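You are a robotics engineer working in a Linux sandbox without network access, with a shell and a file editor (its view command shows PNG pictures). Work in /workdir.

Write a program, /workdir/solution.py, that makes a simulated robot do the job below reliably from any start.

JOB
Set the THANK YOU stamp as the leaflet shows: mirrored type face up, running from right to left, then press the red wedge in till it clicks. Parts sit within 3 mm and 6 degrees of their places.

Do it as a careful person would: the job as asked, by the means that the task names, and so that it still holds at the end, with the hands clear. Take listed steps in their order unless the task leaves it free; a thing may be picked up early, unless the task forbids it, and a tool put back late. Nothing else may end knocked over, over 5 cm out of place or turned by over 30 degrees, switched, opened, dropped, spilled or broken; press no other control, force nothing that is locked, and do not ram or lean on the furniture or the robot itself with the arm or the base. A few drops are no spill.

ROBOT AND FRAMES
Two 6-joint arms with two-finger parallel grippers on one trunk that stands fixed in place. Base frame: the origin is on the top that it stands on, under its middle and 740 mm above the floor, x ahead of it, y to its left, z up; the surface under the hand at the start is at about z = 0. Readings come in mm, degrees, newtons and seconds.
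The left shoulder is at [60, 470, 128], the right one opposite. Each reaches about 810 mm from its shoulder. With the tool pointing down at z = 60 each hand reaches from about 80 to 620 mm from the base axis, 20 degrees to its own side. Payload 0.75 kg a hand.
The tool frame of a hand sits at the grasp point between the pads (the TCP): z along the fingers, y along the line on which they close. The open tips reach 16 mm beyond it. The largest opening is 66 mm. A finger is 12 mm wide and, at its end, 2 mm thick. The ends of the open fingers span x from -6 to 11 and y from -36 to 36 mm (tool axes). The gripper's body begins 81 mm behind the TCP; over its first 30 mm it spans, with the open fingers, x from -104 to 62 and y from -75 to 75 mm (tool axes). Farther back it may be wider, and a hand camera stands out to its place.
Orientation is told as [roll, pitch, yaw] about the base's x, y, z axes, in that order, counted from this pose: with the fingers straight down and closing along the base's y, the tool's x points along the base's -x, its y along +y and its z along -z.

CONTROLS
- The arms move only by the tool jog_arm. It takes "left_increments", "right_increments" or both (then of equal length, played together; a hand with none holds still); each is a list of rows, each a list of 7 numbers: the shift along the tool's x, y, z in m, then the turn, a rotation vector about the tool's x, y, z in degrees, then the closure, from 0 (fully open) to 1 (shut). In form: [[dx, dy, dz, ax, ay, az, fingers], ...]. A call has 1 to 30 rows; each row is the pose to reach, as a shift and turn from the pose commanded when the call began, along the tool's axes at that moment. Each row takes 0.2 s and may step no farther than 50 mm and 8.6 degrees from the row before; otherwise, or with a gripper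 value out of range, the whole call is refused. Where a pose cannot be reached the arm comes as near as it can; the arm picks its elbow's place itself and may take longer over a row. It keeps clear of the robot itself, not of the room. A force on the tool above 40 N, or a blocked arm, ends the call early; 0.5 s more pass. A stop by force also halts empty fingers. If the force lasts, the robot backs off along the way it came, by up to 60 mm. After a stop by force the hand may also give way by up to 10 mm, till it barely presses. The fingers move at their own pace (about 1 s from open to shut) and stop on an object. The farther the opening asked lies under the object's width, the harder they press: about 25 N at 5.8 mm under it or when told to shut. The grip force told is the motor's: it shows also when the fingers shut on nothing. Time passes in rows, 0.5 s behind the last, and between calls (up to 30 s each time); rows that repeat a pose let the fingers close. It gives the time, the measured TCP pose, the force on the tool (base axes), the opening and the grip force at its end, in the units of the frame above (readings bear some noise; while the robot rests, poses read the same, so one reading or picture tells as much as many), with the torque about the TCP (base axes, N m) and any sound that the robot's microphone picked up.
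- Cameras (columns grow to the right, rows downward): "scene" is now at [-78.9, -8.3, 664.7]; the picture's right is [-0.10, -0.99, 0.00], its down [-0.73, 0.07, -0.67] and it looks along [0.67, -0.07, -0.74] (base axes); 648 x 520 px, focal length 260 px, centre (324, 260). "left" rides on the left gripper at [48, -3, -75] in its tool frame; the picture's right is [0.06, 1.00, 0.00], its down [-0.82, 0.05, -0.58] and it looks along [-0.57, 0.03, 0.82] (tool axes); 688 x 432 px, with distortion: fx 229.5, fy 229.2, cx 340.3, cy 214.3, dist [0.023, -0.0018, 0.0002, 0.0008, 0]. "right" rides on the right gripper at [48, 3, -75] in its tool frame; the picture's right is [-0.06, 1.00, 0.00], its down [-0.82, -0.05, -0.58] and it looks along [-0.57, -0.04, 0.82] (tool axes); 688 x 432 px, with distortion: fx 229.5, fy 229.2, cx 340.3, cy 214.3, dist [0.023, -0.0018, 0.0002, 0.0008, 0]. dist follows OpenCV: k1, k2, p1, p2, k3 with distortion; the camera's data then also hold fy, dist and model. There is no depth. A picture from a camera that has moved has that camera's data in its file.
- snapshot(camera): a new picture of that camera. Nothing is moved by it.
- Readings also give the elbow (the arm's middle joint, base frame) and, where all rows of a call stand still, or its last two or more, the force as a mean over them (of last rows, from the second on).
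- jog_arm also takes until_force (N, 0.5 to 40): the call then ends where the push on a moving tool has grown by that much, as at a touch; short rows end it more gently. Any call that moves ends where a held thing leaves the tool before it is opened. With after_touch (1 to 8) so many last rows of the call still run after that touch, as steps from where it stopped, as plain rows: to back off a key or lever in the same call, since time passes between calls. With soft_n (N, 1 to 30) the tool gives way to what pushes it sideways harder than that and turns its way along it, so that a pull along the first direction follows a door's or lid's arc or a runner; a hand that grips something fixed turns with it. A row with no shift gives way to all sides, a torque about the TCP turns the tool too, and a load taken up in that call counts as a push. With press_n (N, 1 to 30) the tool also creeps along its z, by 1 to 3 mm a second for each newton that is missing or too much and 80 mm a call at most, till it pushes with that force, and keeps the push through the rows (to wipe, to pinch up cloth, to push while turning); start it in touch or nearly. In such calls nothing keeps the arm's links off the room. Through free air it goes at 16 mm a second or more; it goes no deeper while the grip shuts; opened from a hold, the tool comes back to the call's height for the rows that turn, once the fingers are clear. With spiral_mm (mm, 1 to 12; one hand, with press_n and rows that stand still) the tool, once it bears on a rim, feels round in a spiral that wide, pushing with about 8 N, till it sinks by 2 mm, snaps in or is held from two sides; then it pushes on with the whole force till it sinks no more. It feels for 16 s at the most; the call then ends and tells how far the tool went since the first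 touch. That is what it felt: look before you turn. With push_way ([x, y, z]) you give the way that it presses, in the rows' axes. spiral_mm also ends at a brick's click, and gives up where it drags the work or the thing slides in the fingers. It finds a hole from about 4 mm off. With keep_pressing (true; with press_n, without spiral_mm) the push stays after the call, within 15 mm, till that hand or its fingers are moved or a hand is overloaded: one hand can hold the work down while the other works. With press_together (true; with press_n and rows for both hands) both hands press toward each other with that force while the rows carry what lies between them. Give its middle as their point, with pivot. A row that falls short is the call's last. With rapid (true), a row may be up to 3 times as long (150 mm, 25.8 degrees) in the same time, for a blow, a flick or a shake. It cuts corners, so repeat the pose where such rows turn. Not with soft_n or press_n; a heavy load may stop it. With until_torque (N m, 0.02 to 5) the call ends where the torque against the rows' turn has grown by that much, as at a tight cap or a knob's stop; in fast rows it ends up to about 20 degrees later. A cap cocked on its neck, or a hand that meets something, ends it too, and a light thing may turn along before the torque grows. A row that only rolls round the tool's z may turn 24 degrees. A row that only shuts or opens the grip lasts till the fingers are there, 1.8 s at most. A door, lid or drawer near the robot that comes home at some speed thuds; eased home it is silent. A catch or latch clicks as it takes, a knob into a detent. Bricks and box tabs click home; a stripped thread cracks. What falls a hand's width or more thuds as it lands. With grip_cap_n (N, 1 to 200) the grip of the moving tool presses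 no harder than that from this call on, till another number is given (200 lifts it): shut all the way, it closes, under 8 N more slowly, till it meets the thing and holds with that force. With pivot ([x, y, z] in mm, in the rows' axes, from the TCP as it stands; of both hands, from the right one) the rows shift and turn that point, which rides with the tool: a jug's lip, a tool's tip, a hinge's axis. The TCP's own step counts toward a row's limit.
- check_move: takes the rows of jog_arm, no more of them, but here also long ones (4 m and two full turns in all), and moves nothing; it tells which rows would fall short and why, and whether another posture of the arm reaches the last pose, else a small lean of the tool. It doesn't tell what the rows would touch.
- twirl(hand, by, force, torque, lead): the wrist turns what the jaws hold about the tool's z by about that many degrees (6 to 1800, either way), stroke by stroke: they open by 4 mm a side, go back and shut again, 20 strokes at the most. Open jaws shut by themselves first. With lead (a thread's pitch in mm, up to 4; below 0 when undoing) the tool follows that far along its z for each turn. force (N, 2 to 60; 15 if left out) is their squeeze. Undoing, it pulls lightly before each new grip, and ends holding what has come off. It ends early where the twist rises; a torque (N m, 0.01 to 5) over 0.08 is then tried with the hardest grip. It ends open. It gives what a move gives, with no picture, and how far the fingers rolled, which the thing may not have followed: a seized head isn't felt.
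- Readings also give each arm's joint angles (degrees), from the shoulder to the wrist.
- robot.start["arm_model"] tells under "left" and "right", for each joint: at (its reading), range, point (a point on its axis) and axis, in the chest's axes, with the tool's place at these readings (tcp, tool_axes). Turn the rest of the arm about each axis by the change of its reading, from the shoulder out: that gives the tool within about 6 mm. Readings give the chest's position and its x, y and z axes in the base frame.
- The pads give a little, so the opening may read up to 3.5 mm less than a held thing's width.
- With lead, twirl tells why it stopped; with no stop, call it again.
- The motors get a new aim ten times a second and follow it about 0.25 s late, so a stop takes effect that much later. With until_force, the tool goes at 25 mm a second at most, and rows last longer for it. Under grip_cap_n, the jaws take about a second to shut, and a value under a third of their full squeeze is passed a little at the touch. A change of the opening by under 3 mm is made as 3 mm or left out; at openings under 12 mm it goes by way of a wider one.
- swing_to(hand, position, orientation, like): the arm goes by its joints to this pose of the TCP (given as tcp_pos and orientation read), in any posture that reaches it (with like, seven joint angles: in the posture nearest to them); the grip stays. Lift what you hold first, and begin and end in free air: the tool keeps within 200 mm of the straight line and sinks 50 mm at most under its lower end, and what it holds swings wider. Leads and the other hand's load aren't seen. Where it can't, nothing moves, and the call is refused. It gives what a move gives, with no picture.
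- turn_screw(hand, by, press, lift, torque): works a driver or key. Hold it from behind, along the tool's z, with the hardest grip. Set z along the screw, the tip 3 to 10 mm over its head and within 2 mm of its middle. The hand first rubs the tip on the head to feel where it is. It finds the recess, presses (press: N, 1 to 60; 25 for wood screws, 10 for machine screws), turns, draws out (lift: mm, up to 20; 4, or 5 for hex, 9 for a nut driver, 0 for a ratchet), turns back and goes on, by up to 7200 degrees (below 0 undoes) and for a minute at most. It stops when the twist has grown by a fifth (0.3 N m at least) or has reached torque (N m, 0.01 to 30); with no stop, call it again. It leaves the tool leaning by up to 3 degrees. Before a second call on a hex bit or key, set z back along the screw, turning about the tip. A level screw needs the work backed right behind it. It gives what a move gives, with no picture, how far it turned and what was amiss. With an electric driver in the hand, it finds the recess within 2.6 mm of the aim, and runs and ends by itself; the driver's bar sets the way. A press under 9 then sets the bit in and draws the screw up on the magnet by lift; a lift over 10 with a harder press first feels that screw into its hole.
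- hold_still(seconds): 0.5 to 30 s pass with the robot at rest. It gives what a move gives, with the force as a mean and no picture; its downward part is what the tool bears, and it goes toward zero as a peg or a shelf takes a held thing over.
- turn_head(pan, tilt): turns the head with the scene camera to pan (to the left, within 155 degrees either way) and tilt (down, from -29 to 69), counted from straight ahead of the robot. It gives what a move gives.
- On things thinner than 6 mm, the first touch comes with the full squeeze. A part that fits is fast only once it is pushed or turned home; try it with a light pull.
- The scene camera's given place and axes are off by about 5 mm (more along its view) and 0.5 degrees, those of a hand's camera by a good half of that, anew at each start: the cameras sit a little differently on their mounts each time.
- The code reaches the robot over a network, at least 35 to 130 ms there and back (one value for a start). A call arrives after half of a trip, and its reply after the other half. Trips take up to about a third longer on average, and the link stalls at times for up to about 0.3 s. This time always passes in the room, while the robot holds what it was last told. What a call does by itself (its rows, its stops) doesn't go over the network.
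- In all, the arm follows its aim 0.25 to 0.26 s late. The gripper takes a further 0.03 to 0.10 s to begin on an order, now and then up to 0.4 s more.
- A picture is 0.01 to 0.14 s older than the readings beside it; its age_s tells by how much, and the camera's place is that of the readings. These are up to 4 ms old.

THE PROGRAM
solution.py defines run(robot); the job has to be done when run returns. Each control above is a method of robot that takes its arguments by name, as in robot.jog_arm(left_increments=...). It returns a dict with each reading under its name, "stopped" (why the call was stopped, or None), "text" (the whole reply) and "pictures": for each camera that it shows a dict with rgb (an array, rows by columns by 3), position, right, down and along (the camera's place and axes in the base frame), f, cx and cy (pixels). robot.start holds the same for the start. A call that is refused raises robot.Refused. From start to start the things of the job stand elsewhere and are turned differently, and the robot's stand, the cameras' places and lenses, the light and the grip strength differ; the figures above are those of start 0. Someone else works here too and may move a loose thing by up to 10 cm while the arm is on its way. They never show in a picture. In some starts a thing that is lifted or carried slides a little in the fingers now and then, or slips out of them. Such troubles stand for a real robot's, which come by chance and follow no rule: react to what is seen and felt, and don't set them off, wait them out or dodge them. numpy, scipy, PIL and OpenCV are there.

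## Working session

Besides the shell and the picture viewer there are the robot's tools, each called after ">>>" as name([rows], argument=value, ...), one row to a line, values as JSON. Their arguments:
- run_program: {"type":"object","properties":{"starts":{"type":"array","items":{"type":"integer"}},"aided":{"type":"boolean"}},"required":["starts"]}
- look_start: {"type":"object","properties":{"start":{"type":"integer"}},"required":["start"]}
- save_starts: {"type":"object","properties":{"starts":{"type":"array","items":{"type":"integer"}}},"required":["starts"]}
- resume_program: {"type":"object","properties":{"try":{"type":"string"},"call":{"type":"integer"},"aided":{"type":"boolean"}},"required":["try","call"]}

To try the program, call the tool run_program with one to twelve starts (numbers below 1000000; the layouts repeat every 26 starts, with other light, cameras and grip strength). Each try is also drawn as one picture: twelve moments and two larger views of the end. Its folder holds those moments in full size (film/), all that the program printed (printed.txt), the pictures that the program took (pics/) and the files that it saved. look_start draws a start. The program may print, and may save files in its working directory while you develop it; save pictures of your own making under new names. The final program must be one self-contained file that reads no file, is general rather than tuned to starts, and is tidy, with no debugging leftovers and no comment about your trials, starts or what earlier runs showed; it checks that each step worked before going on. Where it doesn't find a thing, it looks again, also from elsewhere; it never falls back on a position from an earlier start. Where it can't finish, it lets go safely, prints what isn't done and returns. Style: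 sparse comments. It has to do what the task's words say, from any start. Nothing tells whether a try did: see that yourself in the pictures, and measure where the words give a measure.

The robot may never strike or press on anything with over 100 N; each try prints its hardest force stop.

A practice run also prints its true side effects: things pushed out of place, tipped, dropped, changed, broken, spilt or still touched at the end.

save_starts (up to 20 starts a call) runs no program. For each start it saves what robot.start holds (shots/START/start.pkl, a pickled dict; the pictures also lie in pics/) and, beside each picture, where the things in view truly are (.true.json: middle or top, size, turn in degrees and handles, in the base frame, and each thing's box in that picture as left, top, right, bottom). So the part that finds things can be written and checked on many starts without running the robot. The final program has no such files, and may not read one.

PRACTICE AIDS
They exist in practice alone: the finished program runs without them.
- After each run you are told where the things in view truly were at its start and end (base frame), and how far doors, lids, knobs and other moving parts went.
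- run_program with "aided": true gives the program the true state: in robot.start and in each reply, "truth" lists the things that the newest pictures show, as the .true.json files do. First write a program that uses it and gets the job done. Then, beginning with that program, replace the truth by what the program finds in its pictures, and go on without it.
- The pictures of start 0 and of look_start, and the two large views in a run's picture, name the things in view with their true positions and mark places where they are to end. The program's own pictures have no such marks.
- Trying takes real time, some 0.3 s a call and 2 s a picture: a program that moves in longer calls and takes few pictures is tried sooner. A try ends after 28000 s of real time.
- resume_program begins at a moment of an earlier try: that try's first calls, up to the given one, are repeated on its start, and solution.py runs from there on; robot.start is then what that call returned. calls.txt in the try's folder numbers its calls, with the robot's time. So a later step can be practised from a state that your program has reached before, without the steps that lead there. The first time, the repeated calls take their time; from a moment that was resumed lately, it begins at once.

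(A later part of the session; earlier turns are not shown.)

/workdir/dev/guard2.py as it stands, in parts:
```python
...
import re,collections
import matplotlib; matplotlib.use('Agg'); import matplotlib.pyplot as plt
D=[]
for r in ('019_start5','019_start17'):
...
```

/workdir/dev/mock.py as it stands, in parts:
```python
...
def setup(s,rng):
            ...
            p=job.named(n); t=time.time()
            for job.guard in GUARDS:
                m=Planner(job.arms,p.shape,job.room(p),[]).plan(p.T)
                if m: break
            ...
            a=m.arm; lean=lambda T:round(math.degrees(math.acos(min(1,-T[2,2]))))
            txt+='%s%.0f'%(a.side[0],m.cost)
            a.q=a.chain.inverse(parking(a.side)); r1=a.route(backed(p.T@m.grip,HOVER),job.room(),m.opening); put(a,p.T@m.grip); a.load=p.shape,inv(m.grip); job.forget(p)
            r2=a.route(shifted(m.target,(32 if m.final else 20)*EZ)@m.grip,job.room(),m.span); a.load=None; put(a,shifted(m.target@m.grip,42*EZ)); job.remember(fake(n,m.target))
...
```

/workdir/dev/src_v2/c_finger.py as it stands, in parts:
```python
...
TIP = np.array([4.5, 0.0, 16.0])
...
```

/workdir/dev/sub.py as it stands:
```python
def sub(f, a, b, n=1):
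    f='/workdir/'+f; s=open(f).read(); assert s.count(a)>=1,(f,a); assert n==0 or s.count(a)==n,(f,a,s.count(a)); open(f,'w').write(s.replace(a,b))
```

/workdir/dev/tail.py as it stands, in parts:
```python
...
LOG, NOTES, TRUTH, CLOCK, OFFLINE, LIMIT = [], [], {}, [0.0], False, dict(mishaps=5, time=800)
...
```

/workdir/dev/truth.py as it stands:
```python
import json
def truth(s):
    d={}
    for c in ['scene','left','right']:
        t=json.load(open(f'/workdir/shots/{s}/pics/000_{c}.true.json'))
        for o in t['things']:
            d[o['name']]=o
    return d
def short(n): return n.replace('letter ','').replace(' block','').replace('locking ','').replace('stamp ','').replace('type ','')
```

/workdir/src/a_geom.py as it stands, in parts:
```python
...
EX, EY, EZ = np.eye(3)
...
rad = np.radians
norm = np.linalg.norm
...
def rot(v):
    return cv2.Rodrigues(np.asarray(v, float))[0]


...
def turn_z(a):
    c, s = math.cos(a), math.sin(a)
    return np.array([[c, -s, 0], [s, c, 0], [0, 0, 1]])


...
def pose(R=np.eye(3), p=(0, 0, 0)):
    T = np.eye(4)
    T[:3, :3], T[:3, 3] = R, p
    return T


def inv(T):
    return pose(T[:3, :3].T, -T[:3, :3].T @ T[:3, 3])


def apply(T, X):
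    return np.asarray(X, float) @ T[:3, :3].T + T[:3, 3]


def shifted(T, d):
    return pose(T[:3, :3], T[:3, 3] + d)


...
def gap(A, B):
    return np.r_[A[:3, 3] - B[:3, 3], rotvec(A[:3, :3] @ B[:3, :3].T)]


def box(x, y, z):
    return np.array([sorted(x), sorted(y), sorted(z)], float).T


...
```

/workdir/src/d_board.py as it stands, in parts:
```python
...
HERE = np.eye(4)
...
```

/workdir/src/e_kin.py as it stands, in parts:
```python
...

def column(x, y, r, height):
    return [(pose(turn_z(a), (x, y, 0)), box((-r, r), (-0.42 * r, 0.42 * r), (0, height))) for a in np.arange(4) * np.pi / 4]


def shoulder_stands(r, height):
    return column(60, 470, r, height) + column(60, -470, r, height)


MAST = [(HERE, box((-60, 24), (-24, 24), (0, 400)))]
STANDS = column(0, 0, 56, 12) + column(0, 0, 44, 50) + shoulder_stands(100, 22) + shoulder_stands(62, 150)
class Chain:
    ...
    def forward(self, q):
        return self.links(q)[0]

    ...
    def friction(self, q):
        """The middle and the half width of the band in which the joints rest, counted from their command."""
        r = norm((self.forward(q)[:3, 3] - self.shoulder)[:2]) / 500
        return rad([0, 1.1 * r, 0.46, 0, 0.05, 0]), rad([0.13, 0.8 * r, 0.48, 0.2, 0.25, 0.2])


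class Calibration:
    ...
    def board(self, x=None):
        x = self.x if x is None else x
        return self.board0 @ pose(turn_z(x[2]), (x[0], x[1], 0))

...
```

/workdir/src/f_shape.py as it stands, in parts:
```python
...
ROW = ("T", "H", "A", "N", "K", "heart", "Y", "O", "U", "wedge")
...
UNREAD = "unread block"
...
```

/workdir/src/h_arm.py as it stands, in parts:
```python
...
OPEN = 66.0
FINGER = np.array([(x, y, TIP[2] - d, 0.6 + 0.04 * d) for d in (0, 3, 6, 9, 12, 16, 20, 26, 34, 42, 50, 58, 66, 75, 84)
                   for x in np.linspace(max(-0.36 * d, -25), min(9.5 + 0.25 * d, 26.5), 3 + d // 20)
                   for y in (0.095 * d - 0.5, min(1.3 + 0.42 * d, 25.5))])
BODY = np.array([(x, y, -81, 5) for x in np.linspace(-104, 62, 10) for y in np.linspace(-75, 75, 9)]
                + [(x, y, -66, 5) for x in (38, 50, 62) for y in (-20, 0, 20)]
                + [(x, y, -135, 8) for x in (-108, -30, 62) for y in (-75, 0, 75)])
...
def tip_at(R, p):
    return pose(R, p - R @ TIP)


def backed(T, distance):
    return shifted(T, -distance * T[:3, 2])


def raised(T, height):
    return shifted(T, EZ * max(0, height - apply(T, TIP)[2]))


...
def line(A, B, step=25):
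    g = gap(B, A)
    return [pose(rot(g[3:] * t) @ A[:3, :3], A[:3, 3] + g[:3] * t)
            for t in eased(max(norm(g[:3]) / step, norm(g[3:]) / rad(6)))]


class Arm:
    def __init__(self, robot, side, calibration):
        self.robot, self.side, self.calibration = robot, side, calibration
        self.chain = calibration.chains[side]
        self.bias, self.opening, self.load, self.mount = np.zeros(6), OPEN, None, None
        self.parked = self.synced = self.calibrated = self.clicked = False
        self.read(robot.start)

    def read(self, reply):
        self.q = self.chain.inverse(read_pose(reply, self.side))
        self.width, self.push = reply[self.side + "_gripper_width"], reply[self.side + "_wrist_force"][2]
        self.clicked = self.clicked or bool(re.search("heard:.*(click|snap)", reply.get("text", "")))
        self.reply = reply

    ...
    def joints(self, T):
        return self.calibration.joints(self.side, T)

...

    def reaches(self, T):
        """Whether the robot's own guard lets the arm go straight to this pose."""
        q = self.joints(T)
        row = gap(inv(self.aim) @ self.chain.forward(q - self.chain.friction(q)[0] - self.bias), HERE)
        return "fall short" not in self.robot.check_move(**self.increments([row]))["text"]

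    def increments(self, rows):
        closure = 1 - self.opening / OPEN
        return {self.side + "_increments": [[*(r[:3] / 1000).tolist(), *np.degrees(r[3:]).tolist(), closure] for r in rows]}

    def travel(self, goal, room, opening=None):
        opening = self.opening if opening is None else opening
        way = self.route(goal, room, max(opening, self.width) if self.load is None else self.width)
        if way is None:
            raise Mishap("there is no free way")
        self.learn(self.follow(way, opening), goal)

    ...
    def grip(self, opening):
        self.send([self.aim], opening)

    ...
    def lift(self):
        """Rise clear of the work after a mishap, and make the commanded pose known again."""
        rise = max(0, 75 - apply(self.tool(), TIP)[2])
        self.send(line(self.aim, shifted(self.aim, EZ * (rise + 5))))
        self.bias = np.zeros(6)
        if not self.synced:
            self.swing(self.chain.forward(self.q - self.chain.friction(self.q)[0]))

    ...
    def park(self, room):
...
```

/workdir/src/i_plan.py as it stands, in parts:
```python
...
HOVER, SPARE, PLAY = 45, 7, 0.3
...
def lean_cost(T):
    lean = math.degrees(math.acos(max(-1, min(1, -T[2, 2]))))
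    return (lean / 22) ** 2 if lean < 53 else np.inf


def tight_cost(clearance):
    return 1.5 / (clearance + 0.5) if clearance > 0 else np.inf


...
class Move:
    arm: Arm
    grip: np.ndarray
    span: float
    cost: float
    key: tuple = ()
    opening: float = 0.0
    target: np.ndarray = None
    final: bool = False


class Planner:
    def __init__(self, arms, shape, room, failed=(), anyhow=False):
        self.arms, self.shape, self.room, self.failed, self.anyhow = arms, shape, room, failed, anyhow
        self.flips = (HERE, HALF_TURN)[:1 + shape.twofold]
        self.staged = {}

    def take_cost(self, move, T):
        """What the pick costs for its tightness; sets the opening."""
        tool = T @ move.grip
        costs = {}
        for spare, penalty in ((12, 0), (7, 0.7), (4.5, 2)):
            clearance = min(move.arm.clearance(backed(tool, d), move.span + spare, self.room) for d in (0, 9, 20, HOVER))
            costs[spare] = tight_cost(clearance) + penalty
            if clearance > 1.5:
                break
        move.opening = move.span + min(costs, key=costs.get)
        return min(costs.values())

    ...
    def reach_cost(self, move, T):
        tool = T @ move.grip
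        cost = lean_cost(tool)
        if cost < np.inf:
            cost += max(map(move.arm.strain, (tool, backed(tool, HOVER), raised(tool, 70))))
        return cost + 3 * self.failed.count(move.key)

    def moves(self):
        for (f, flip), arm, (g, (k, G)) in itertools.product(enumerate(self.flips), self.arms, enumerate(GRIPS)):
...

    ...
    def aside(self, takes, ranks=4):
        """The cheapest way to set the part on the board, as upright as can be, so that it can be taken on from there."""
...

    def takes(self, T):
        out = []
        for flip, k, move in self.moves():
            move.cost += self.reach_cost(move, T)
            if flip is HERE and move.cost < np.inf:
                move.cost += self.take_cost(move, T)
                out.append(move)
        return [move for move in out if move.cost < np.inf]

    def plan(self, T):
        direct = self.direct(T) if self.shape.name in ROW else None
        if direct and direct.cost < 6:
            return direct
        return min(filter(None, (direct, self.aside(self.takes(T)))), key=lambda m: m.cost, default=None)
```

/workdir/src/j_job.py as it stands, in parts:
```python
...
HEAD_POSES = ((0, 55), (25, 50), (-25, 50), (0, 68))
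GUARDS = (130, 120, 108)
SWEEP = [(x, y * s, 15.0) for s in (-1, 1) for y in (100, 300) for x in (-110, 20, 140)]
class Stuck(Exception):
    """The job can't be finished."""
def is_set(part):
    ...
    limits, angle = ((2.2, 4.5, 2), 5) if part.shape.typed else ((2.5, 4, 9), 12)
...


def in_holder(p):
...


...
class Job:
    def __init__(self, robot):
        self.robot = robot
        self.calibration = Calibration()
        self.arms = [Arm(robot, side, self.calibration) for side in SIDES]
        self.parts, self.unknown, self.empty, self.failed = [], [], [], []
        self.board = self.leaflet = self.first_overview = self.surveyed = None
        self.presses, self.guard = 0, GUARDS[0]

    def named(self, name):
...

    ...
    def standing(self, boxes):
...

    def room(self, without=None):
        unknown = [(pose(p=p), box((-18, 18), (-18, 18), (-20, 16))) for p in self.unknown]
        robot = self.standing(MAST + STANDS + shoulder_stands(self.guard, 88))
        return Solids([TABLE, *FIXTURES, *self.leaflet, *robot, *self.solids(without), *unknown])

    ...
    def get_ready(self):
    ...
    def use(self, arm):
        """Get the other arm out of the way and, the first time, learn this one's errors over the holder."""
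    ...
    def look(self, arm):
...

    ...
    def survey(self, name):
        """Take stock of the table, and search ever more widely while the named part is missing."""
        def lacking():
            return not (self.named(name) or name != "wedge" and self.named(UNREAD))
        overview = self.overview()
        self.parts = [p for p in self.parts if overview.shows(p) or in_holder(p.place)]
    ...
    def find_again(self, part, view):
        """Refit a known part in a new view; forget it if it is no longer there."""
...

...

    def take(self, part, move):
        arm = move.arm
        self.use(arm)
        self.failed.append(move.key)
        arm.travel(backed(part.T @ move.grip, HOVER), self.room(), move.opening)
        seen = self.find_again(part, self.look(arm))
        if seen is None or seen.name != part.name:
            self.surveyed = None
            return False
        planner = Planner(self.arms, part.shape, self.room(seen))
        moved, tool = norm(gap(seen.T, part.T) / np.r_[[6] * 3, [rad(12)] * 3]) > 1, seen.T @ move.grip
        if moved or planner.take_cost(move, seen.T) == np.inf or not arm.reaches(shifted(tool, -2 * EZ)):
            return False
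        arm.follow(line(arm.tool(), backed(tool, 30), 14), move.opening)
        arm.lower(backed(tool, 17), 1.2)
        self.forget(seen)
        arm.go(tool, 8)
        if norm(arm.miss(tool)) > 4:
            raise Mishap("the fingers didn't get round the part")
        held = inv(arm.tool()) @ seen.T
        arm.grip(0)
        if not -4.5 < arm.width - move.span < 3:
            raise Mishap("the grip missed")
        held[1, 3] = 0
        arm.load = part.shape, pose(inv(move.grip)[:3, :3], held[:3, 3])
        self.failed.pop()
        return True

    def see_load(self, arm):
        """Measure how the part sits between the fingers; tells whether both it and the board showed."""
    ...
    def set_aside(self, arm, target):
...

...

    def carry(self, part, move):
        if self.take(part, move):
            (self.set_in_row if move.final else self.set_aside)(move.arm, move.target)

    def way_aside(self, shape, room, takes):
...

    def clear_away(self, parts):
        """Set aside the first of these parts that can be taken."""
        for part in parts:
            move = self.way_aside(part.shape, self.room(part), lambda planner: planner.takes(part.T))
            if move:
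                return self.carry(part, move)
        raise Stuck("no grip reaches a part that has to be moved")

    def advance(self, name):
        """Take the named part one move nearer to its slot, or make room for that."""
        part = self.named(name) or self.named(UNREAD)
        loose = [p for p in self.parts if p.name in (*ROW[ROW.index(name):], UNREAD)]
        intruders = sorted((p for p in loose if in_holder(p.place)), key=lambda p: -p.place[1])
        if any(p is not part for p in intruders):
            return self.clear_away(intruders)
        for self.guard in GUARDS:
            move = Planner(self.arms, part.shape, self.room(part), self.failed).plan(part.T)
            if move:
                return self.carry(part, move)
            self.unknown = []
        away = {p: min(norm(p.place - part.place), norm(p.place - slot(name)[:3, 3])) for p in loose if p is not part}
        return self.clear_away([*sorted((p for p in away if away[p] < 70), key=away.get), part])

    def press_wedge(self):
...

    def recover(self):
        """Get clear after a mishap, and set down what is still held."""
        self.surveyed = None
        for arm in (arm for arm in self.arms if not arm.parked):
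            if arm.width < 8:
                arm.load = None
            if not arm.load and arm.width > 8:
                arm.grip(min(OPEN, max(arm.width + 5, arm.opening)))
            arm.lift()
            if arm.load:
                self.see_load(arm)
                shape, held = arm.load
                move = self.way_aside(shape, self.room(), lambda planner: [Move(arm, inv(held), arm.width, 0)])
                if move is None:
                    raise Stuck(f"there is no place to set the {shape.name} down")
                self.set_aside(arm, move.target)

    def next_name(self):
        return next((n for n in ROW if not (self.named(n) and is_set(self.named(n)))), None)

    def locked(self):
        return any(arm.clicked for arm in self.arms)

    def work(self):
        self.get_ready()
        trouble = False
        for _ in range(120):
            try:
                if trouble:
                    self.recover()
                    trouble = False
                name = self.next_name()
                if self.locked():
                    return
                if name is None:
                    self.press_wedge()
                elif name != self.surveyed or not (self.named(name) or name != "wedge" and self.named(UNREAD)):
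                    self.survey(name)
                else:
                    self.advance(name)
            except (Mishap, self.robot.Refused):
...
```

```bash
cd /workdir/dev && python - <<'E'
s=open('guard2.py').read()
s=s.replace("import matplotlib; matplotlib.use('Agg'); import matplotlib.pyplot as plt\n","")
s=s[:s.index('fig,ax')]+'''
im=np.full((900,1200,3),255,np.uint8)
for k in (0,1):
    for r in (100,110,120,130,140):
        cv2.circle(im,(150,30+450*k),int(r*2.8),(220,220,220)); cv2.line(im,(650+(r-90)*8,450*k),(650+(r-90)*8,450*k+430),(220,220,220))
for side,op,d,z,lean,T,s in D:
    f=FINGER+[0,op/2,0,0]; P=apply(T,np.vstack([f,f*[1,-1,1,1],BODY])[:,:3])
    Q=P[P[:,2]<75]; p=Q[np.argmin(norm(Q[:,:2],axis=1))]; k=int(s<0); col={0:(255,0,0),15:(0,160,0),30:(0,0,255)}[lean]
    cv2.circle(im,(int(150+p[0]*2.8),int(30+450*k+abs(p[1])*2.8)),2,col,-1); cv2.circle(im,(int(650+(norm(p[:2])-90)*8),int(450*k+420-p[2]*5)),2,col,-1)
cv2.imwrite('a.png',im)
'''
open('guard2.py','w').write(s)
E
OMP_NUM_THREADS=1 python guard2.py | tail -3
```

```text
left closure effect 64.0 64.0; left closure effect 63.0 63.0; left closure effect 86.0 86.0; left closure effect 49.0 49.0; left closure effect 44.0 44.0; left closure effect 51.0 51.0; left closure effect 44.0 44.0; left closure effect 93.0 93.0; left closure effect 44.0 44.0; left closure effect 86.0 86.0; left closure effect 52.0 52.0; left closure effect 81.0 81.0; left closure effect 25.0 25.0; left closure effect 39.0 39.0; left closure effect 81.0 81.0; left closure effect 83.0 83.0; left closure effect 67.0 67.0; left closure effect 70.0 70.0; left closure effect 45.0 45.0; left closure effect 55.0 55.0; left closure effect 73.0 73.0; left closure effect 67.0 67.0; left closure effect 55.0 55.0; left closure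 effect 59.0 59.0; left closure effect 33.0 33.0; left closure effect 64.0 64.0; left closure effect 80.0 80.0; left closure effect 59.0 59.0; right closure effect 23.0 23.0; right closure effect 38.0 38.0; right closure effect 30.0 30.0; right closure effect 42.0 42.0; right closure effect 46.0 46.0; right closure effect 46.0 46.0; right closure effect 61.0 61.0; right closure effect 37.0 37.0; right closure effect 73.0 73.0; right closure effect 56.0 56.0; right closure effect 47.0 47.0; right closure effect 36.0 36.0; right closure effect 61.0 61.0; right closure effect 45.0 45.0; right closure effect 64.0 64.0; right closure effect 42.0 42.0; right closure effect 54.0 54.0; right closure effect 56.0 56.0; right closure effect 29.0 29.0; right closure effect 66.0 66.0; right closure effect 48.0 48.0; right closure effect 59.0 59.0; right closure effect 70.0 70.0; right closure effect 56.0 56.0; right closure effect 39.0 39.0; right closure effect 14.0 14.0; right closure effect 46.0 46.0; right closure effect 59.0 59.0; left closure effect 58.0 58.0; left closure effect 44.0 44.0; left closure effect 74.0 74.0; left closure effect 31.0 31.0; left closure effect 90.0 90.0; left closure effect 60.0 60.0; left closure effect 53.0 53.0; left closure effect 72.0 72.0; left closure effect 76.0 76.0; left closure effect 73.0 73.0; left closure effect 83.0 83.0; left closure effect 46.0 46.0; left closure effect 84.0 84.0; left closure effect 72.0 72.0; left closure effect 72.0 72.0; left closure effect 85.0 85.0; left closure effect 54.0 54.0; left closure effect 53.0 53.0; left closure effect 32.0 32.0; left closure effect 49.0 49.0; left closure effect 63.0 63.0; left closure effect 59.0 59.0; left closure effect 56.0 56.0; left closure effect 53.0 53.0; left closure effect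 52.0 52.0; left closure effect 63.0 63.0; left closure effect 41.0 41.0; left closure effect 53.0 53.0; left closure effect 42.0 42.0; right closure effect 65.0 65.0; right closure effect 66.0 66.0; right closure effect 40.0 40.0; right closure effect 51.0 51.0; right closure effect 70.0 70.0; right closure effect 39.0 39.0; right closure effect 38.0 38.0; right closure effect 76.0 76.0; right closure effect 55.0 55.0; right closure effect 70.0 70.0; right closure effect 73.0 73.0; right closure effect 42.0 42.0; right closure effect 67.0 67.0; right closure effect 53.0 53.0; right closure effect 35.0 35.0; right closure effect 61.0 61.0; right closure effect 73.0 73.0; right closure effect 56.0 56.0; right closure effect 23.0 23.0; right closure effect 59.0 59.0; right closure effect 44.0 44.0; right closure effect 55.0 55.0; right closure effect 64.0 64.0; right closure effect 72.0 72.0; right closure effect 46.0 46.0; right closure effect 32.0 32.0; right closure effect 44.0 44.0; right closure effect 19.0 19.0; right closure effect 66.0 66.0; right closure effect 68.0 68.0; right closure effect 41.0 41.0; 1220
```

View /workdir/dev/a.png

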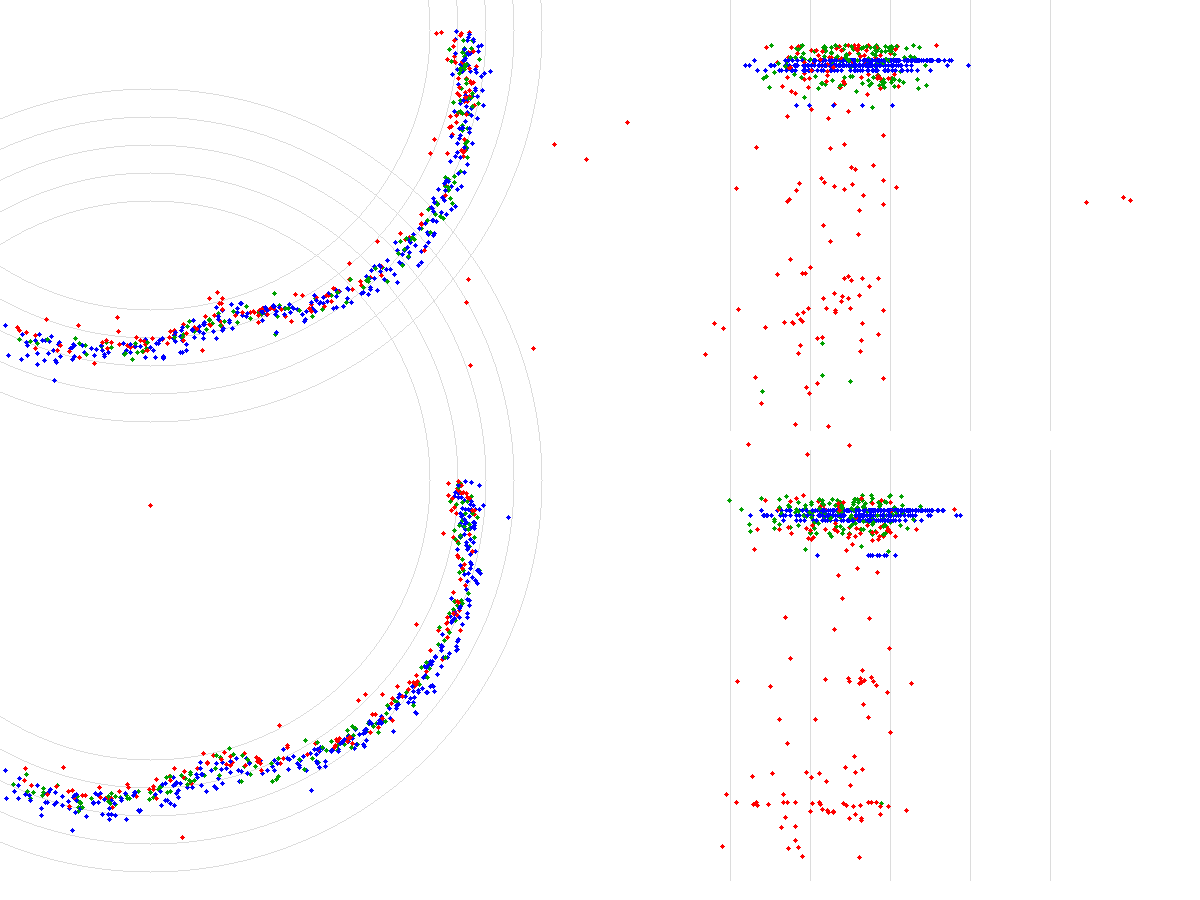

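```bash
cd /workdir && grep -h "TEXT\|MISHAP" runs/0*/notes.txt | grep -v "heard: snap" | cut -c11-230 | sed -E 's/[0-9.]+/N/g' | sort | uniq -c | sort -rn | head -20; for r in runs/016* runs/018*; do echo $r $(grep "see_load" $r/notes.txt | awk '{gsub(/[][]/," "); d=sqrt($5*$5+$6*$6+$7*$7); if (d>2.2 || $4!="True") printf "%s:%s:%.1f ", $1,$4,d}'); done
```

```text
    238 TEXT jog_arm None ["right joints allow a turn about the tool's z of: [N, -N]"]
    203 TEXT jog_arm None ["left joints allow a turn about the tool's z of: [N, -N]"]
     18 TEXT jog_arm None ["right joints allow a turn about the tool's z of: [N, -N]", 'stops so far: N, the hardest at N N']
     10 MISHAP travel something is in the arm's way
     10 ('MISHAP' in n for n in NOTES) > LIMIT['mishaps'] or CLOCK[N] > LIMIT['time']: raise TimeoutError('dev limit')
      6 TEXT jog_arm None ["left joints allow a turn about the tool's z of: [N, -N]", 'stops so far: N, the hardest at N N']
      2 MISHAP travel the arm fell short
      2 MISHAP travel no free way
      2 MISHAP take the fingers didn't get round the part
      2 MISHAP set_in_row the part sits badly in the fingers
      2 MISHAP set_in_row the part or the holder doesn't show
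      1 TEXT swing_to None ['stops so far: N, the hardest at N N']
      1 TEXT jog_arm stopped in row N (right hand): the force on the tool passed its limit at N N (the readings are from after the stop); the commanded pose is now the measured one ["right joints allow a turn about the tool's z
      1 TEXT jog_arm stopped in row N (left hand): the force on the tool passed its limit at N N (the readings are from after the stop); the commanded pose is now the measured one ['stops so far: N, the hardest at N N', 'stopp
      1 TEXT jog_arm stopped in row N (left hand): the force on the tool passed its limit at N N (the readings are from after the stop); the commanded pose is now the measured one ['stopped in row N (left hand): the force on th
      1 TEXT jog_arm None ["right hand out of reach, approached as far as the arm can: row N (row N: the arm would meet the robot's body; short by N mm and N degrees)"]
      1 TEXT jog_arm None ["left hand out of reach, approached as far as the arm can: row N (row N: the arm would meet the robot's body; short by N mm and N degrees)"]
      1 MISHAP take the part is no longer there
      1 MISHAP take the grip missed
      1 MISHAP set_in_row the part doesn't go in
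runs/016_start0 77:True:3.1 116:True:3.0 149:False:0.0 163:True:3.1
runs/016_start1 48:True:2.3 119:True:2.2
runs/016_start20 228:False:0.0
runs/016_start22 225:False:0.0
runs/016_start3
runs/016_start7 59:True:2.7 95:True:4.2 114:True:2.6
runs/016_start8 85:False:0.0
runs/016_start9 49:True:2.4 134:True:4.0
runs/018_start1 263:False:0.0
runs/018_start10
runs/018_start11 155:True:2.3 285:False:0.0
runs/018_start12 120:True:2.4
runs/018_start2 282:False:0.0
runs/018_start3 107:False:0.0 181:False:0.0 325:False:0.0
runs/018_start4 244:False:0.0 262:False:0.0
runs/018_start5
runs/018_start6 260:False:0.0
runs/018_start8
```

```bash
cd /workdir && cp -r src dev/src_v3 && cd dev && python - <<'E'
from sub import sub
# planner: variants
sub('src/i_plan.py','''    target: np.ndarray = None
    final: bool = False

''','''    target: np.ndarray = None
    final: bool = False
    tilt: float = 0.0

    def tool(self, T):
        """The tool's pose for the pick; a tilted one rights the part as it shuts."""
        return tip_at((T @ self.grip)[:3, :3] @ rot(EX * rad(self.tilt)), apply(T @ self.grip, TIP))

''')
sub('src/i_plan.py','''    def __init__(self, arms, shape, room, failed=(), anyhow=False):
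        self.arms, self.shape, self.room, self.failed, self.anyhow = arms, shape, room, failed, anyhow
''','''    def __init__(self, arms, shape, room, failed=(), anyhow=False):
        self.arms, self.shape, self.room, self.failed, self.anyhow = arms, shape, room, failed, anyhow
''')
sub('src/i_plan.py','''        tool = T @ move.grip
        costs = {}
        for spare, penalty in ((12, 0), (7, 0.7), (4.5, 2)):
            clearance = min(move.arm.clearance(backed(tool, d), move.span + spare, self.room) for d in (0, 9, 20, HOVER))
            costs[spare] = tight_cost(clearance) + penalty
            if clearance > 1.5:
                break
        move.opening = move.span + min(costs, key=costs.get)
''','''        tool, costs = move.tool(T), {}
        for spare, penalty in ((12, 0), (7, 0.7), (4.5, 2)):
            opening = move.span + spare + 0.2 * abs(move.tilt)
            clearance = min(move.arm.clearance(backed(tool, d), opening, self.room) for d in (0, 9, 20, HOVER))
            costs[opening] = tight_cost(clearance) + penalty
            if clearance > 1.5:
                break
        move.opening = min(costs, key=costs.get)
''')
sub('src/i_plan.py','''        tool = T @ move.grip
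        cost = lean_cost(tool)
        if cost < np.inf:
            cost += max(map(move.arm.strain, (tool, backed(tool, HOVER), raised(tool, 70))))
        return cost + 3 * self.failed.count(move.key)
''','''        cost = lean_cost(T @ move.grip) + (0, 4, np.inf)[min(2, self.failed.count(move.key))]
        if cost < np.inf:
            tool = move.tool(T)
            cost += max(map(move.arm.strain, (tool, backed(tool, HOVER), raised(tool, 70))))
        return cost
''')
sub('src/i_plan.py','''    def takes(self, T):
        out = []
        for flip, k, move in self.moves():
            move.cost += self.reach_cost(move, T)
            if flip is HERE and move.cost < np.inf:
                move.cost += self.take_cost(move, T)
                out.append(move)
        return [move for move in out if move.cost < np.inf]

    def plan(self, T):
        direct = self.direct(T) if self.shape.name in ROW else None
        if direct and direct.cost < 6:
            return direct
        return min(filter(None, (direct, self.aside(self.takes(T)))), key=lambda m: m.cost, default=None)
''','''    def takes(self, T, cramped=False):
        """The grips that can take the part; where it is cramped, also those by one end and those tilted sideways."""
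        out = []
        for plain in (m for flip, k, m in self.moves() if flip is HERE and lean_cost(T @ m.grip) < np.inf):
            along = np.cross(T[2, :3], plain.grip[:3, 1])
            for shift, tilt in itertools.product((0, -0.6, 0.6), (0, -15, 15)) if cramped else [(0, 0)]:
                move = replace(plain, grip=shifted(plain.grip, shift * along * (np.abs(along) @ self.shape.half)), tilt=tilt,
                               key=plain.key + (shift, tilt) * bool(shift or tilt))
                move.cost += self.reach_cost(move, T) + 2 * bool(shift) + 3 * bool(tilt)
                move.cost += self.take_cost(move, T) if move.cost < np.inf else 0
                out.append(move)
        return [move for move in out if move.cost < np.inf]

    def plan(self, T, cramped=False):
        direct = self.direct(T) if self.shape.name in ROW else None
        if direct and direct.cost < 6:
            return direct
        return min(filter(None, (direct, self.aside(self.takes(T, cramped)))), key=lambda m: m.cost, default=None)
''')
# arm
sub('src/h_arm.py','''    def reaches(self, T):
        """Whether the robot's own guard lets the arm go straight to this pose."""
        q = self.joints(T)
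        row = gap(inv(self.aim) @ self.chain.forward(q - self.chain.friction(q)[0] - self.bias), HERE)
        return "fall short" not in self.robot.check_move(**self.increments([row]))["text"]
''','''    def reaches(self, poses):
        """Whether the robot's own guard lets the arm go through these poses."""
        aims = [self.chain.forward(q - self.chain.friction(q)[0] - self.bias) for q in map(self.joints, poses)]
        rows = [gap(inv(self.aim) @ aim, HERE) for aim in aims]
        return "fall short" not in self.robot.check_move(**self.increments(rows))["text"]
''')
# job
sub('src/j_job.py','GUARDS = (130, 120, 108)','GUARDS = (130, 124, 118, 112, 104)')
sub('src/j_job.py','''    def room(self, without=None):
        unknown = [(pose(p=p), box((-18, 18), (-18, 18), (-20, 16))) for p in self.unknown]
        robot = self.standing(MAST + STANDS + shoulder_stands(self.guard, 88))
''','''    def room(self, without=None, guard=GUARDS[0]):
        """All that the arms keep clear of; the guard is the radius that the robot keeps free round its shoulders."""
        unknown = [(pose(p=p), box((-18, 18), (-18, 18), (-20, 16))) for p in self.unknown]
        robot = self.standing(MAST + STANDS + shoulder_stands(guard, 88))
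''')
sub('src/j_job.py','''        self.presses, self.guard = 0, GUARDS[0]
''','''        self.presses, self.taken_from = 0, None
''')
sub('src/j_job.py','''    def take(self, part, move):
        arm = move.arm
        self.use(arm)
        self.failed.append(move.key)
        arm.travel(backed(part.T @ move.grip, HOVER), self.room(), move.opening)
        seen = self.find_again(part, self.look(arm))
        if seen is None or seen.name != part.name:
            self.surveyed = None
            return False
        planner = Planner(self.arms, part.shape, self.room(seen))
        moved, tool = norm(gap(seen.T, part.T) / np.r_[[6] * 3, [rad(12)] * 3]) > 1, seen.T @ move.grip
        if moved or planner.take_cost(move, seen.T) == np.inf or not arm.reaches(shifted(tool, -2 * EZ)):
            return False
''','''    def take(self, part, move, guard):
        arm = move.arm
        self.use(arm)
        self.failed.append(move.key)
        arm.clicked = False
        arm.travel(backed(move.tool(part.T), HOVER), self.room(), move.opening)
        seen = self.find_again(part, self.look(arm))
        if seen is None or seen.name != part.name:
            self.surveyed = None
            return False
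        if norm(gap(seen.T, part.T) / np.r_[[6] * 3, [rad(12)] * 3]) > 1:
            return False
        tool, planner = move.tool(seen.T), Planner(self.arms, part.shape, self.room(seen, guard - 2))
        if planner.take_cost(move, seen.T) == np.inf or not arm.reaches([shifted(tool, -2 * EZ), raised(tool, 95)]):
            self.failed.append(move.key)
            return False
''')
sub('src/j_job.py','''        self.failed.pop()
        return True
''','''        self.failed, self.taken_from = [], seen.T
        return True
''')
sub('src/j_job.py','''    def carry(self, part, move):
        if self.take(part, move):
''','''    def carry(self, part, move, guard):
        if self.take(part, move, guard):
''')
sub('src/j_job.py','''        for part in parts:
            move = self.way_aside(part.shape, self.room(part), lambda planner: planner.takes(part.T))
            if move:
                return self.carry(part, move)
''','''        for cramped, part in itertools.product((False, True), parts):
            guard = GUARDS[-cramped]
            move = self.way_aside(part.shape, self.room(part, guard), lambda planner: planner.takes(part.T, cramped))
            if move:
                return self.carry(part, move, guard)
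''')
sub('src/j_job.py','''        for self.guard in GUARDS:
            move = Planner(self.arms, part.shape, self.room(part), self.failed).plan(part.T)
            if move:
                return self.carry(part, move)
''','''        for guard in GUARDS:
            move = Planner(self.arms, part.shape, self.room(part, guard), self.failed).plan(part.T, guard < GUARDS[0])
            if move:
                return self.carry(part, move, guard)
''')
s=open('/workdir/src/j_job.py').read()
s=s[:s.index('    def recover(self):')]+'''    def recover(self):
        """Get clear after a mishap, and set down what is still held."""
        self.surveyed = None
        for arm in (arm for arm in self.arms if not arm.parked):
            if not arm.load and arm.width > 8:
                arm.grip(min(OPEN, max(arm.width + 5, arm.opening)))
            arm.lift()
            if arm.load and arm.width > 8:
                self.see_load(arm)
                shape, held = arm.load
                move = self.way_aside(shape, self.room(), lambda planner: [Move(arm, inv(held), arm.width, 0)])
                self.set_aside(arm, move.target if move else self.taken_from)
            arm.load = None
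        self.trouble = False

    def next_name(self):
        return next((n for n in ROW if not (self.named(n) and is_set(self.named(n)))), None)

    def locked(self):
        wedge = self.named("wedge")
        return any(arm.clicked for arm in self.arms) and wedge is not None and in_holder(wedge.place)

    def lacks(self, name):
        return not (self.named(name) or name != "wedge" and self.named(UNREAD))

    def step(self):
        name = self.next_name()
        if not all(arm.mount is not None for arm in self.arms):
            self.get_ready()
        elif name is None:
            self.press_wedge()
        elif name != self.surveyed or self.lacks(name):
            self.survey(name)
        else:
            self.advance(name)

    def withdraw(self):
        for arm in self.arms:
            arm.park(self.room)

    def keep_at(self, action, done, tries):
        for _ in range(tries):
            try:
                if self.trouble:
                    self.recover()
                if done():
                    return
                action()
            except (Mishap, self.robot.Refused):
                self.trouble = True
        raise Stuck("too many steps went wrong")

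    def left_undone(self):
        names = [n for n in ROW if not (self.named(n) and is_set(self.named(n)))]
        return [f"{n} isn't seen in its place" for n in names] + ["the wedge hasn't clicked"] * (not self.locked())


def run(robot):
    job, faults = Job(robot), []
    for action, done, tries in ((job.step, job.locked, 150), (job.withdraw, lambda: all(a.parked for a in job.arms), 5)):
        try:
            job.keep_at(action, done, tries)
        except Stuck as why:
            faults.append(str(why))
    faults += job.left_undone()
    print("Not done: " + "; ".join(faults) if faults else "The type is set and the wedge has clicked in.")
'''
open('/workdir/src/j_job.py','w').write(s)
sub('src/j_job.py','''        self.presses, self.taken_from = 0, None
''','''        self.presses, self.taken_from, self.trouble = 0, None, False
''')
sub('src/j_job.py','''        def lacking():
            return not (self.named(name) or name != "wedge" and self.named(UNREAD))
        overview''','''        overview''')
sub('src/j_job.py','lacking()','self.lacks(name)',0)
sub('dev/mock.py','''for job.guard in GUARDS:
                m=Planner(job.arms,p.shape,job.room(p),[]).plan(p.T)''','''for guard in GUARDS:
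                m=Planner(job.arms,p.shape,job.room(p,guard),[]).plan(p.T,guard<130)''')
sub('dev/mock.py',"txt+='%s%.0f'%(a.side[0],m.cost)","txt+='%s%.0f'%(a.side[0],m.cost)+(str(m.key[4:])+'L%d'%lean(m.tool(p.T)) if m.key[4:] else '')")
sub('dev/mock.py',"backed(p.T@m.grip,HOVER)","backed(m.tool(p.T),HOVER)")
E
OMP_NUM_THREADS=1 python mock.py 5 17 1 3 2>&1 | tail
```

```text
5 wedge:ggggr44r15l2 21s max 18.4
17 H:ggr12(-0.6, -15)L28r0 wedge:r44r15l2 15s max 10.7
1 T:l5r1 wedge:r39r15r2 9s max 5.3
3 T:l7r2 A:r39r14r1 K:r39r14r1 U:r5l1 wedge:r16l2 10s max 2.3
```

```bash
cd /workdir/dev && cat > t19.py <<'E'
from mock import *
for s,n in ((5,'wedge'),(17,'H')):
    job=setup(s,np.random.default_rng(s)); p=job.named(n); job.parts=[q for q in job.parts if q.name in ('L','E',n)]
    room=job.room(p,50); pl=Planner(job.arms,p.shape,room); out=[]; B=job.calibration.board(); T=p.T
    for flip,k,m in pl.moves():
        if flip is not HERE or m.arm.side!='right' or lean_cost(T@m.grip)==np.inf: continue
        along=np.cross(T[2,:3],m.grip[:3,1])
        for shift,tilt,up,tw in itertools.product((0,-.6,.6,-.85,.85),(0,-15,15,-25,25),(0,3.5),(0,)):
            mv=replace(m,grip=shifted(m.grip,shift*along*(np.abs(along)@p.shape.half)+up*T[2,:3]),tilt=tilt); tool=mv.tool(T); op=m.span+4.5+.2*abs(tilt)
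            st=max(map(m.arm.strain,(tool,backed(tool,HOVER),raised(tool,70))))
            if st==np.inf: continue
            c=min(m.arm.clearance(backed(tool,d),op,room) for d in (0,9,20,45))
            if c<0: continue
            f=FINGER+[0,op/2,0,0]; P=apply(B@tool,np.vstack([f,f*[1,-1,1,1],BODY])[:,:3]); P=P[P[:,2]<80]
            out.append((round(norm(P[:,:2]-[60,-470],axis=1).min(),1),m.key[3],k,shift,tilt,up,round(c,1),round(st,1),round(math.degrees(math.acos(-tool[2,2])))))
    out.sort(reverse=True); print(s,len(out))
    for o in out[:8]: print(o)
    for name,f in (('plain',lambda o:o[3]==0 and o[4]==0 and o[5]==0),('tilt15',lambda o:o[3]==0 and abs(o[4])<20 and o[5]==0),('cur',lambda o:abs(o[3])<.7 and abs(o[4])<20 and o[5]==0),('shift+up',lambda o:abs(o[3])<.7 and o[4]==0),('cur+up',lambda o:abs(o[3])<.7 and abs(o[4])<20)): print(name,next(filter(f,out),None))
E
OMP_NUM_THREADS=1 python t19.py | sed 's/np.float64//g'
```

```text
5 91
((122.4), 163, 2, 0.85, 0, 3.5, (0.3), 3.9, 40)
((120.7), 130, 2, -0.85, 0, 3.5, (1.2), 0.0, 24)
((119.8), 163, 2, 0.6, 0, 3.5, (0.7), 3.8, 40)
((118.0), 130, 2, -0.6, 0, 3.5, (1.9), 0.0, 24)
((114.8), 38, 1, -0.6, -15, 3.5, (0.5), 0.0, 28)
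((114.7), 5, 1, 0.6, 0, 3.5, (0.8), 1.6, 40)
((113.7), 163, 2, 0, 0, 3.5, (2.4), 3.7, 40)
((112.6), 130, 2, -0.85, -15, 3.5, (2.8), 0.0, 28)
plain ((111.4), 130, 2, 0, 0, 0, (1.8), 0.0, 24)
tilt15 ((111.4), 130, 2, 0, 0, 0, (1.8), 0.0, 24)
cur ((111.4), 130, 2, 0, 0, 0, (1.8), 0.0, 24)
shift+up ((119.8), 163, 2, 0.6, 0, 3.5, (0.7), 3.8, 40)
cur+up ((119.8), 163, 2, 0.6, 0, 3.5, (0.7), 3.8, 40)
17 385
((130.1), 99, 0, 0.85, 25, 3.5, (3.0), 0.0, 46)
((130.1), 99, 0, 0.85, 25, 0, (1.5), 0.0, 46)
((128.6), 99, 0, 0.85, 15, 3.5, (3.0), 0.0, 42)
((128.6), 99, 0, 0.85, 15, 0, (1.5), 0.0, 42)
((128.4), 98, 0, 0.85, 25, 3.5, (8.5), 0.0, 34)
((128.4), 98, 0, 0.85, 25, 0, (5.0), 0.0, 34)
((127.7), 99, 0, 0.6, 25, 3.5, (5.5), 0.0, 46)
((127.7), 99, 0, 0.6, 25, 0, (3.2), 0.0, 46)
plain ((119.1), 100, 0, 0, 0, 0, (8.5), 3.3, 45)
tilt15 ((120.7), 100, 0, 0, 15, 0, (1.7), 0.1, 47)
cur ((126.2), 99, 0, 0.6, 15, 0, (3.6), 0.0, 42)
shift+up ((124.8), 100, 0, 0.6, 0, 3.5, (11.4), 3.3, 45)
cur+up ((126.2), 99, 0, 0.6, 15, 3.5, (5.4), 0.0, 42)
```

```bash
cd /workdir/dev && python - <<'E'
from sub import sub
sub('src/i_plan.py','''    final: bool = False
    tilt: float = 0.0

    def tool(self, T):
        """The tool's pose for the pick; a tilted one rights the part as it shuts."""
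        return tip_at((T @ self.grip)[:3, :3] @ rot(EX * rad(self.tilt)), apply(T @ self.grip, TIP))

''','''    final: bool = False

''')
sub('src/i_plan.py','''        tool, costs = move.tool(T), {}
        for spare, penalty in ((12, 0), (7, 0.7), (4.5, 2)):
            opening = move.span + spare + 0.2 * abs(move.tilt)
            clearance = min(move.arm.clearance(backed(tool, d), opening, self.room) for d in (0, 9, 20, HOVER))
            costs[opening] = tight_cost(clearance) + penalty
''','''        tool, costs = T @ move.grip, {}
        for opening, penalty in ((move.span + 12, 0), (move.span + 7, 0.7), (move.span + 4.5, 2)):
            clearance = min(move.arm.clearance(backed(tool, d), opening, self.room) for d in (0, 9, 20, HOVER))
            costs[opening] = tight_cost(clearance) + penalty
''')
sub('src/i_plan.py','''        cost = lean_cost(T @ move.grip) + (0, 4, np.inf)[min(2, self.failed.count(move.key))]
        if cost < np.inf:
            tool = move.tool(T)
''','''        tool = T @ move.grip
        cost = lean_cost(tool) + (0, 4, np.inf)[min(2, self.failed.count(move.key))]
        if cost < np.inf:
''')
sub('src/i_plan.py','''also those by one end and those tilted sideways."""''','''also shallow ones and those by one end."""''')
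sub('src/i_plan.py','''            for shift, tilt in itertools.product((0, -0.6, 0.6), (0, -15, 15)) if cramped else [(0, 0)]:
                move = replace(plain, grip=shifted(plain.grip, shift * along * (np.abs(along) @ self.shape.half)), tilt=tilt,
                               key=plain.key + (shift, tilt) * bool(shift or tilt))
                move.cost += self.reach_cost(move, T) + 2 * bool(shift) + 3 * bool(tilt)
''','''            along *= np.abs(along) @ self.shape.half
            for share, rise in itertools.product((0, -0.5, 0.5, -0.85, 0.85), (0, 3.5)) if cramped else [(0, 0)]:
                move = replace(plain, grip=shifted(plain.grip, share * along + rise * T[2, :3]),
                               key=plain.key + (share, rise) * bool(share or rise))
                move.cost += self.reach_cost(move, T) + 5 * share ** 2 + 0.5 * rise
''')
sub('src/j_job.py','move.tool(part.T)','part.T @ move.grip')
sub('src/j_job.py','move.tool(seen.T)','seen.T @ move.grip')
sub('dev/mock.py','m.tool(p.T)','p.T@m.grip',0)
sub('src/e_kin.py','''def column(x, y, r, height):
    return [(pose(turn_z(a), (x, y, 0)), box((-r, r), (-0.42 * r, 0.42 * r), (0, height))) for a in np.arange(4) * np.pi / 4]
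''','''def column(x, y, r, height):
    return [(pose(turn_z(rad(a)), (x, y, 0)), box((-r, r), (-0.27 * r, 0.27 * r), (0, height))) for a in range(0, 180, 30)]
''')
sub('src/j_job.py','GUARDS = (130, 124, 118, 112, 104)','GUARDS = (131, 124, 118, 113, 108, 102)')
E
OMP_NUM_THREADS=1 python mock.py 5 17 1 3 2>&1 | tail
cat > x_only.py <<'E'
def only_step(self):
    if not all(arm.mount is not None for arm in self.arms): return self.get_ready()
    name = 'wedge' if abs(self.robot.start['truth_layout'] - 5) < 1 else 'H'
    if name != self.surveyed or self.lacks(name): self.survey(name)
    else: self.advance(name)
    if self.taken_from is not None: raise Stuck('experiment over')
Job.step = only_step
_run0 = run
def run(robot):
    w = [t for t in robot.start['truth'] if 'wedge' in t['name']]
    robot.start['truth_layout'] = 5 if not w or w[0]['centre'][1] < -340 else 17
    _run0(robot)
LIMIT['time'] = 400
E
cd ..; ./build.sh dev/x_only.py
```

```text
5 wedge:ggr60(0.85, 3.5)L40r39r15l2 24s max 19.0
17 H:gr19(0.85, 0)L40r0 wedge:r44r15l2 11s max 6.9
1 T:l5r1 wedge:r39r15r2 9s max 5.4
3 T:l7r2 A:r39r14r1 K:r39r14r1 U:r5l1 wedge:r16l2 10s max 2.2
1853 solution.py
```

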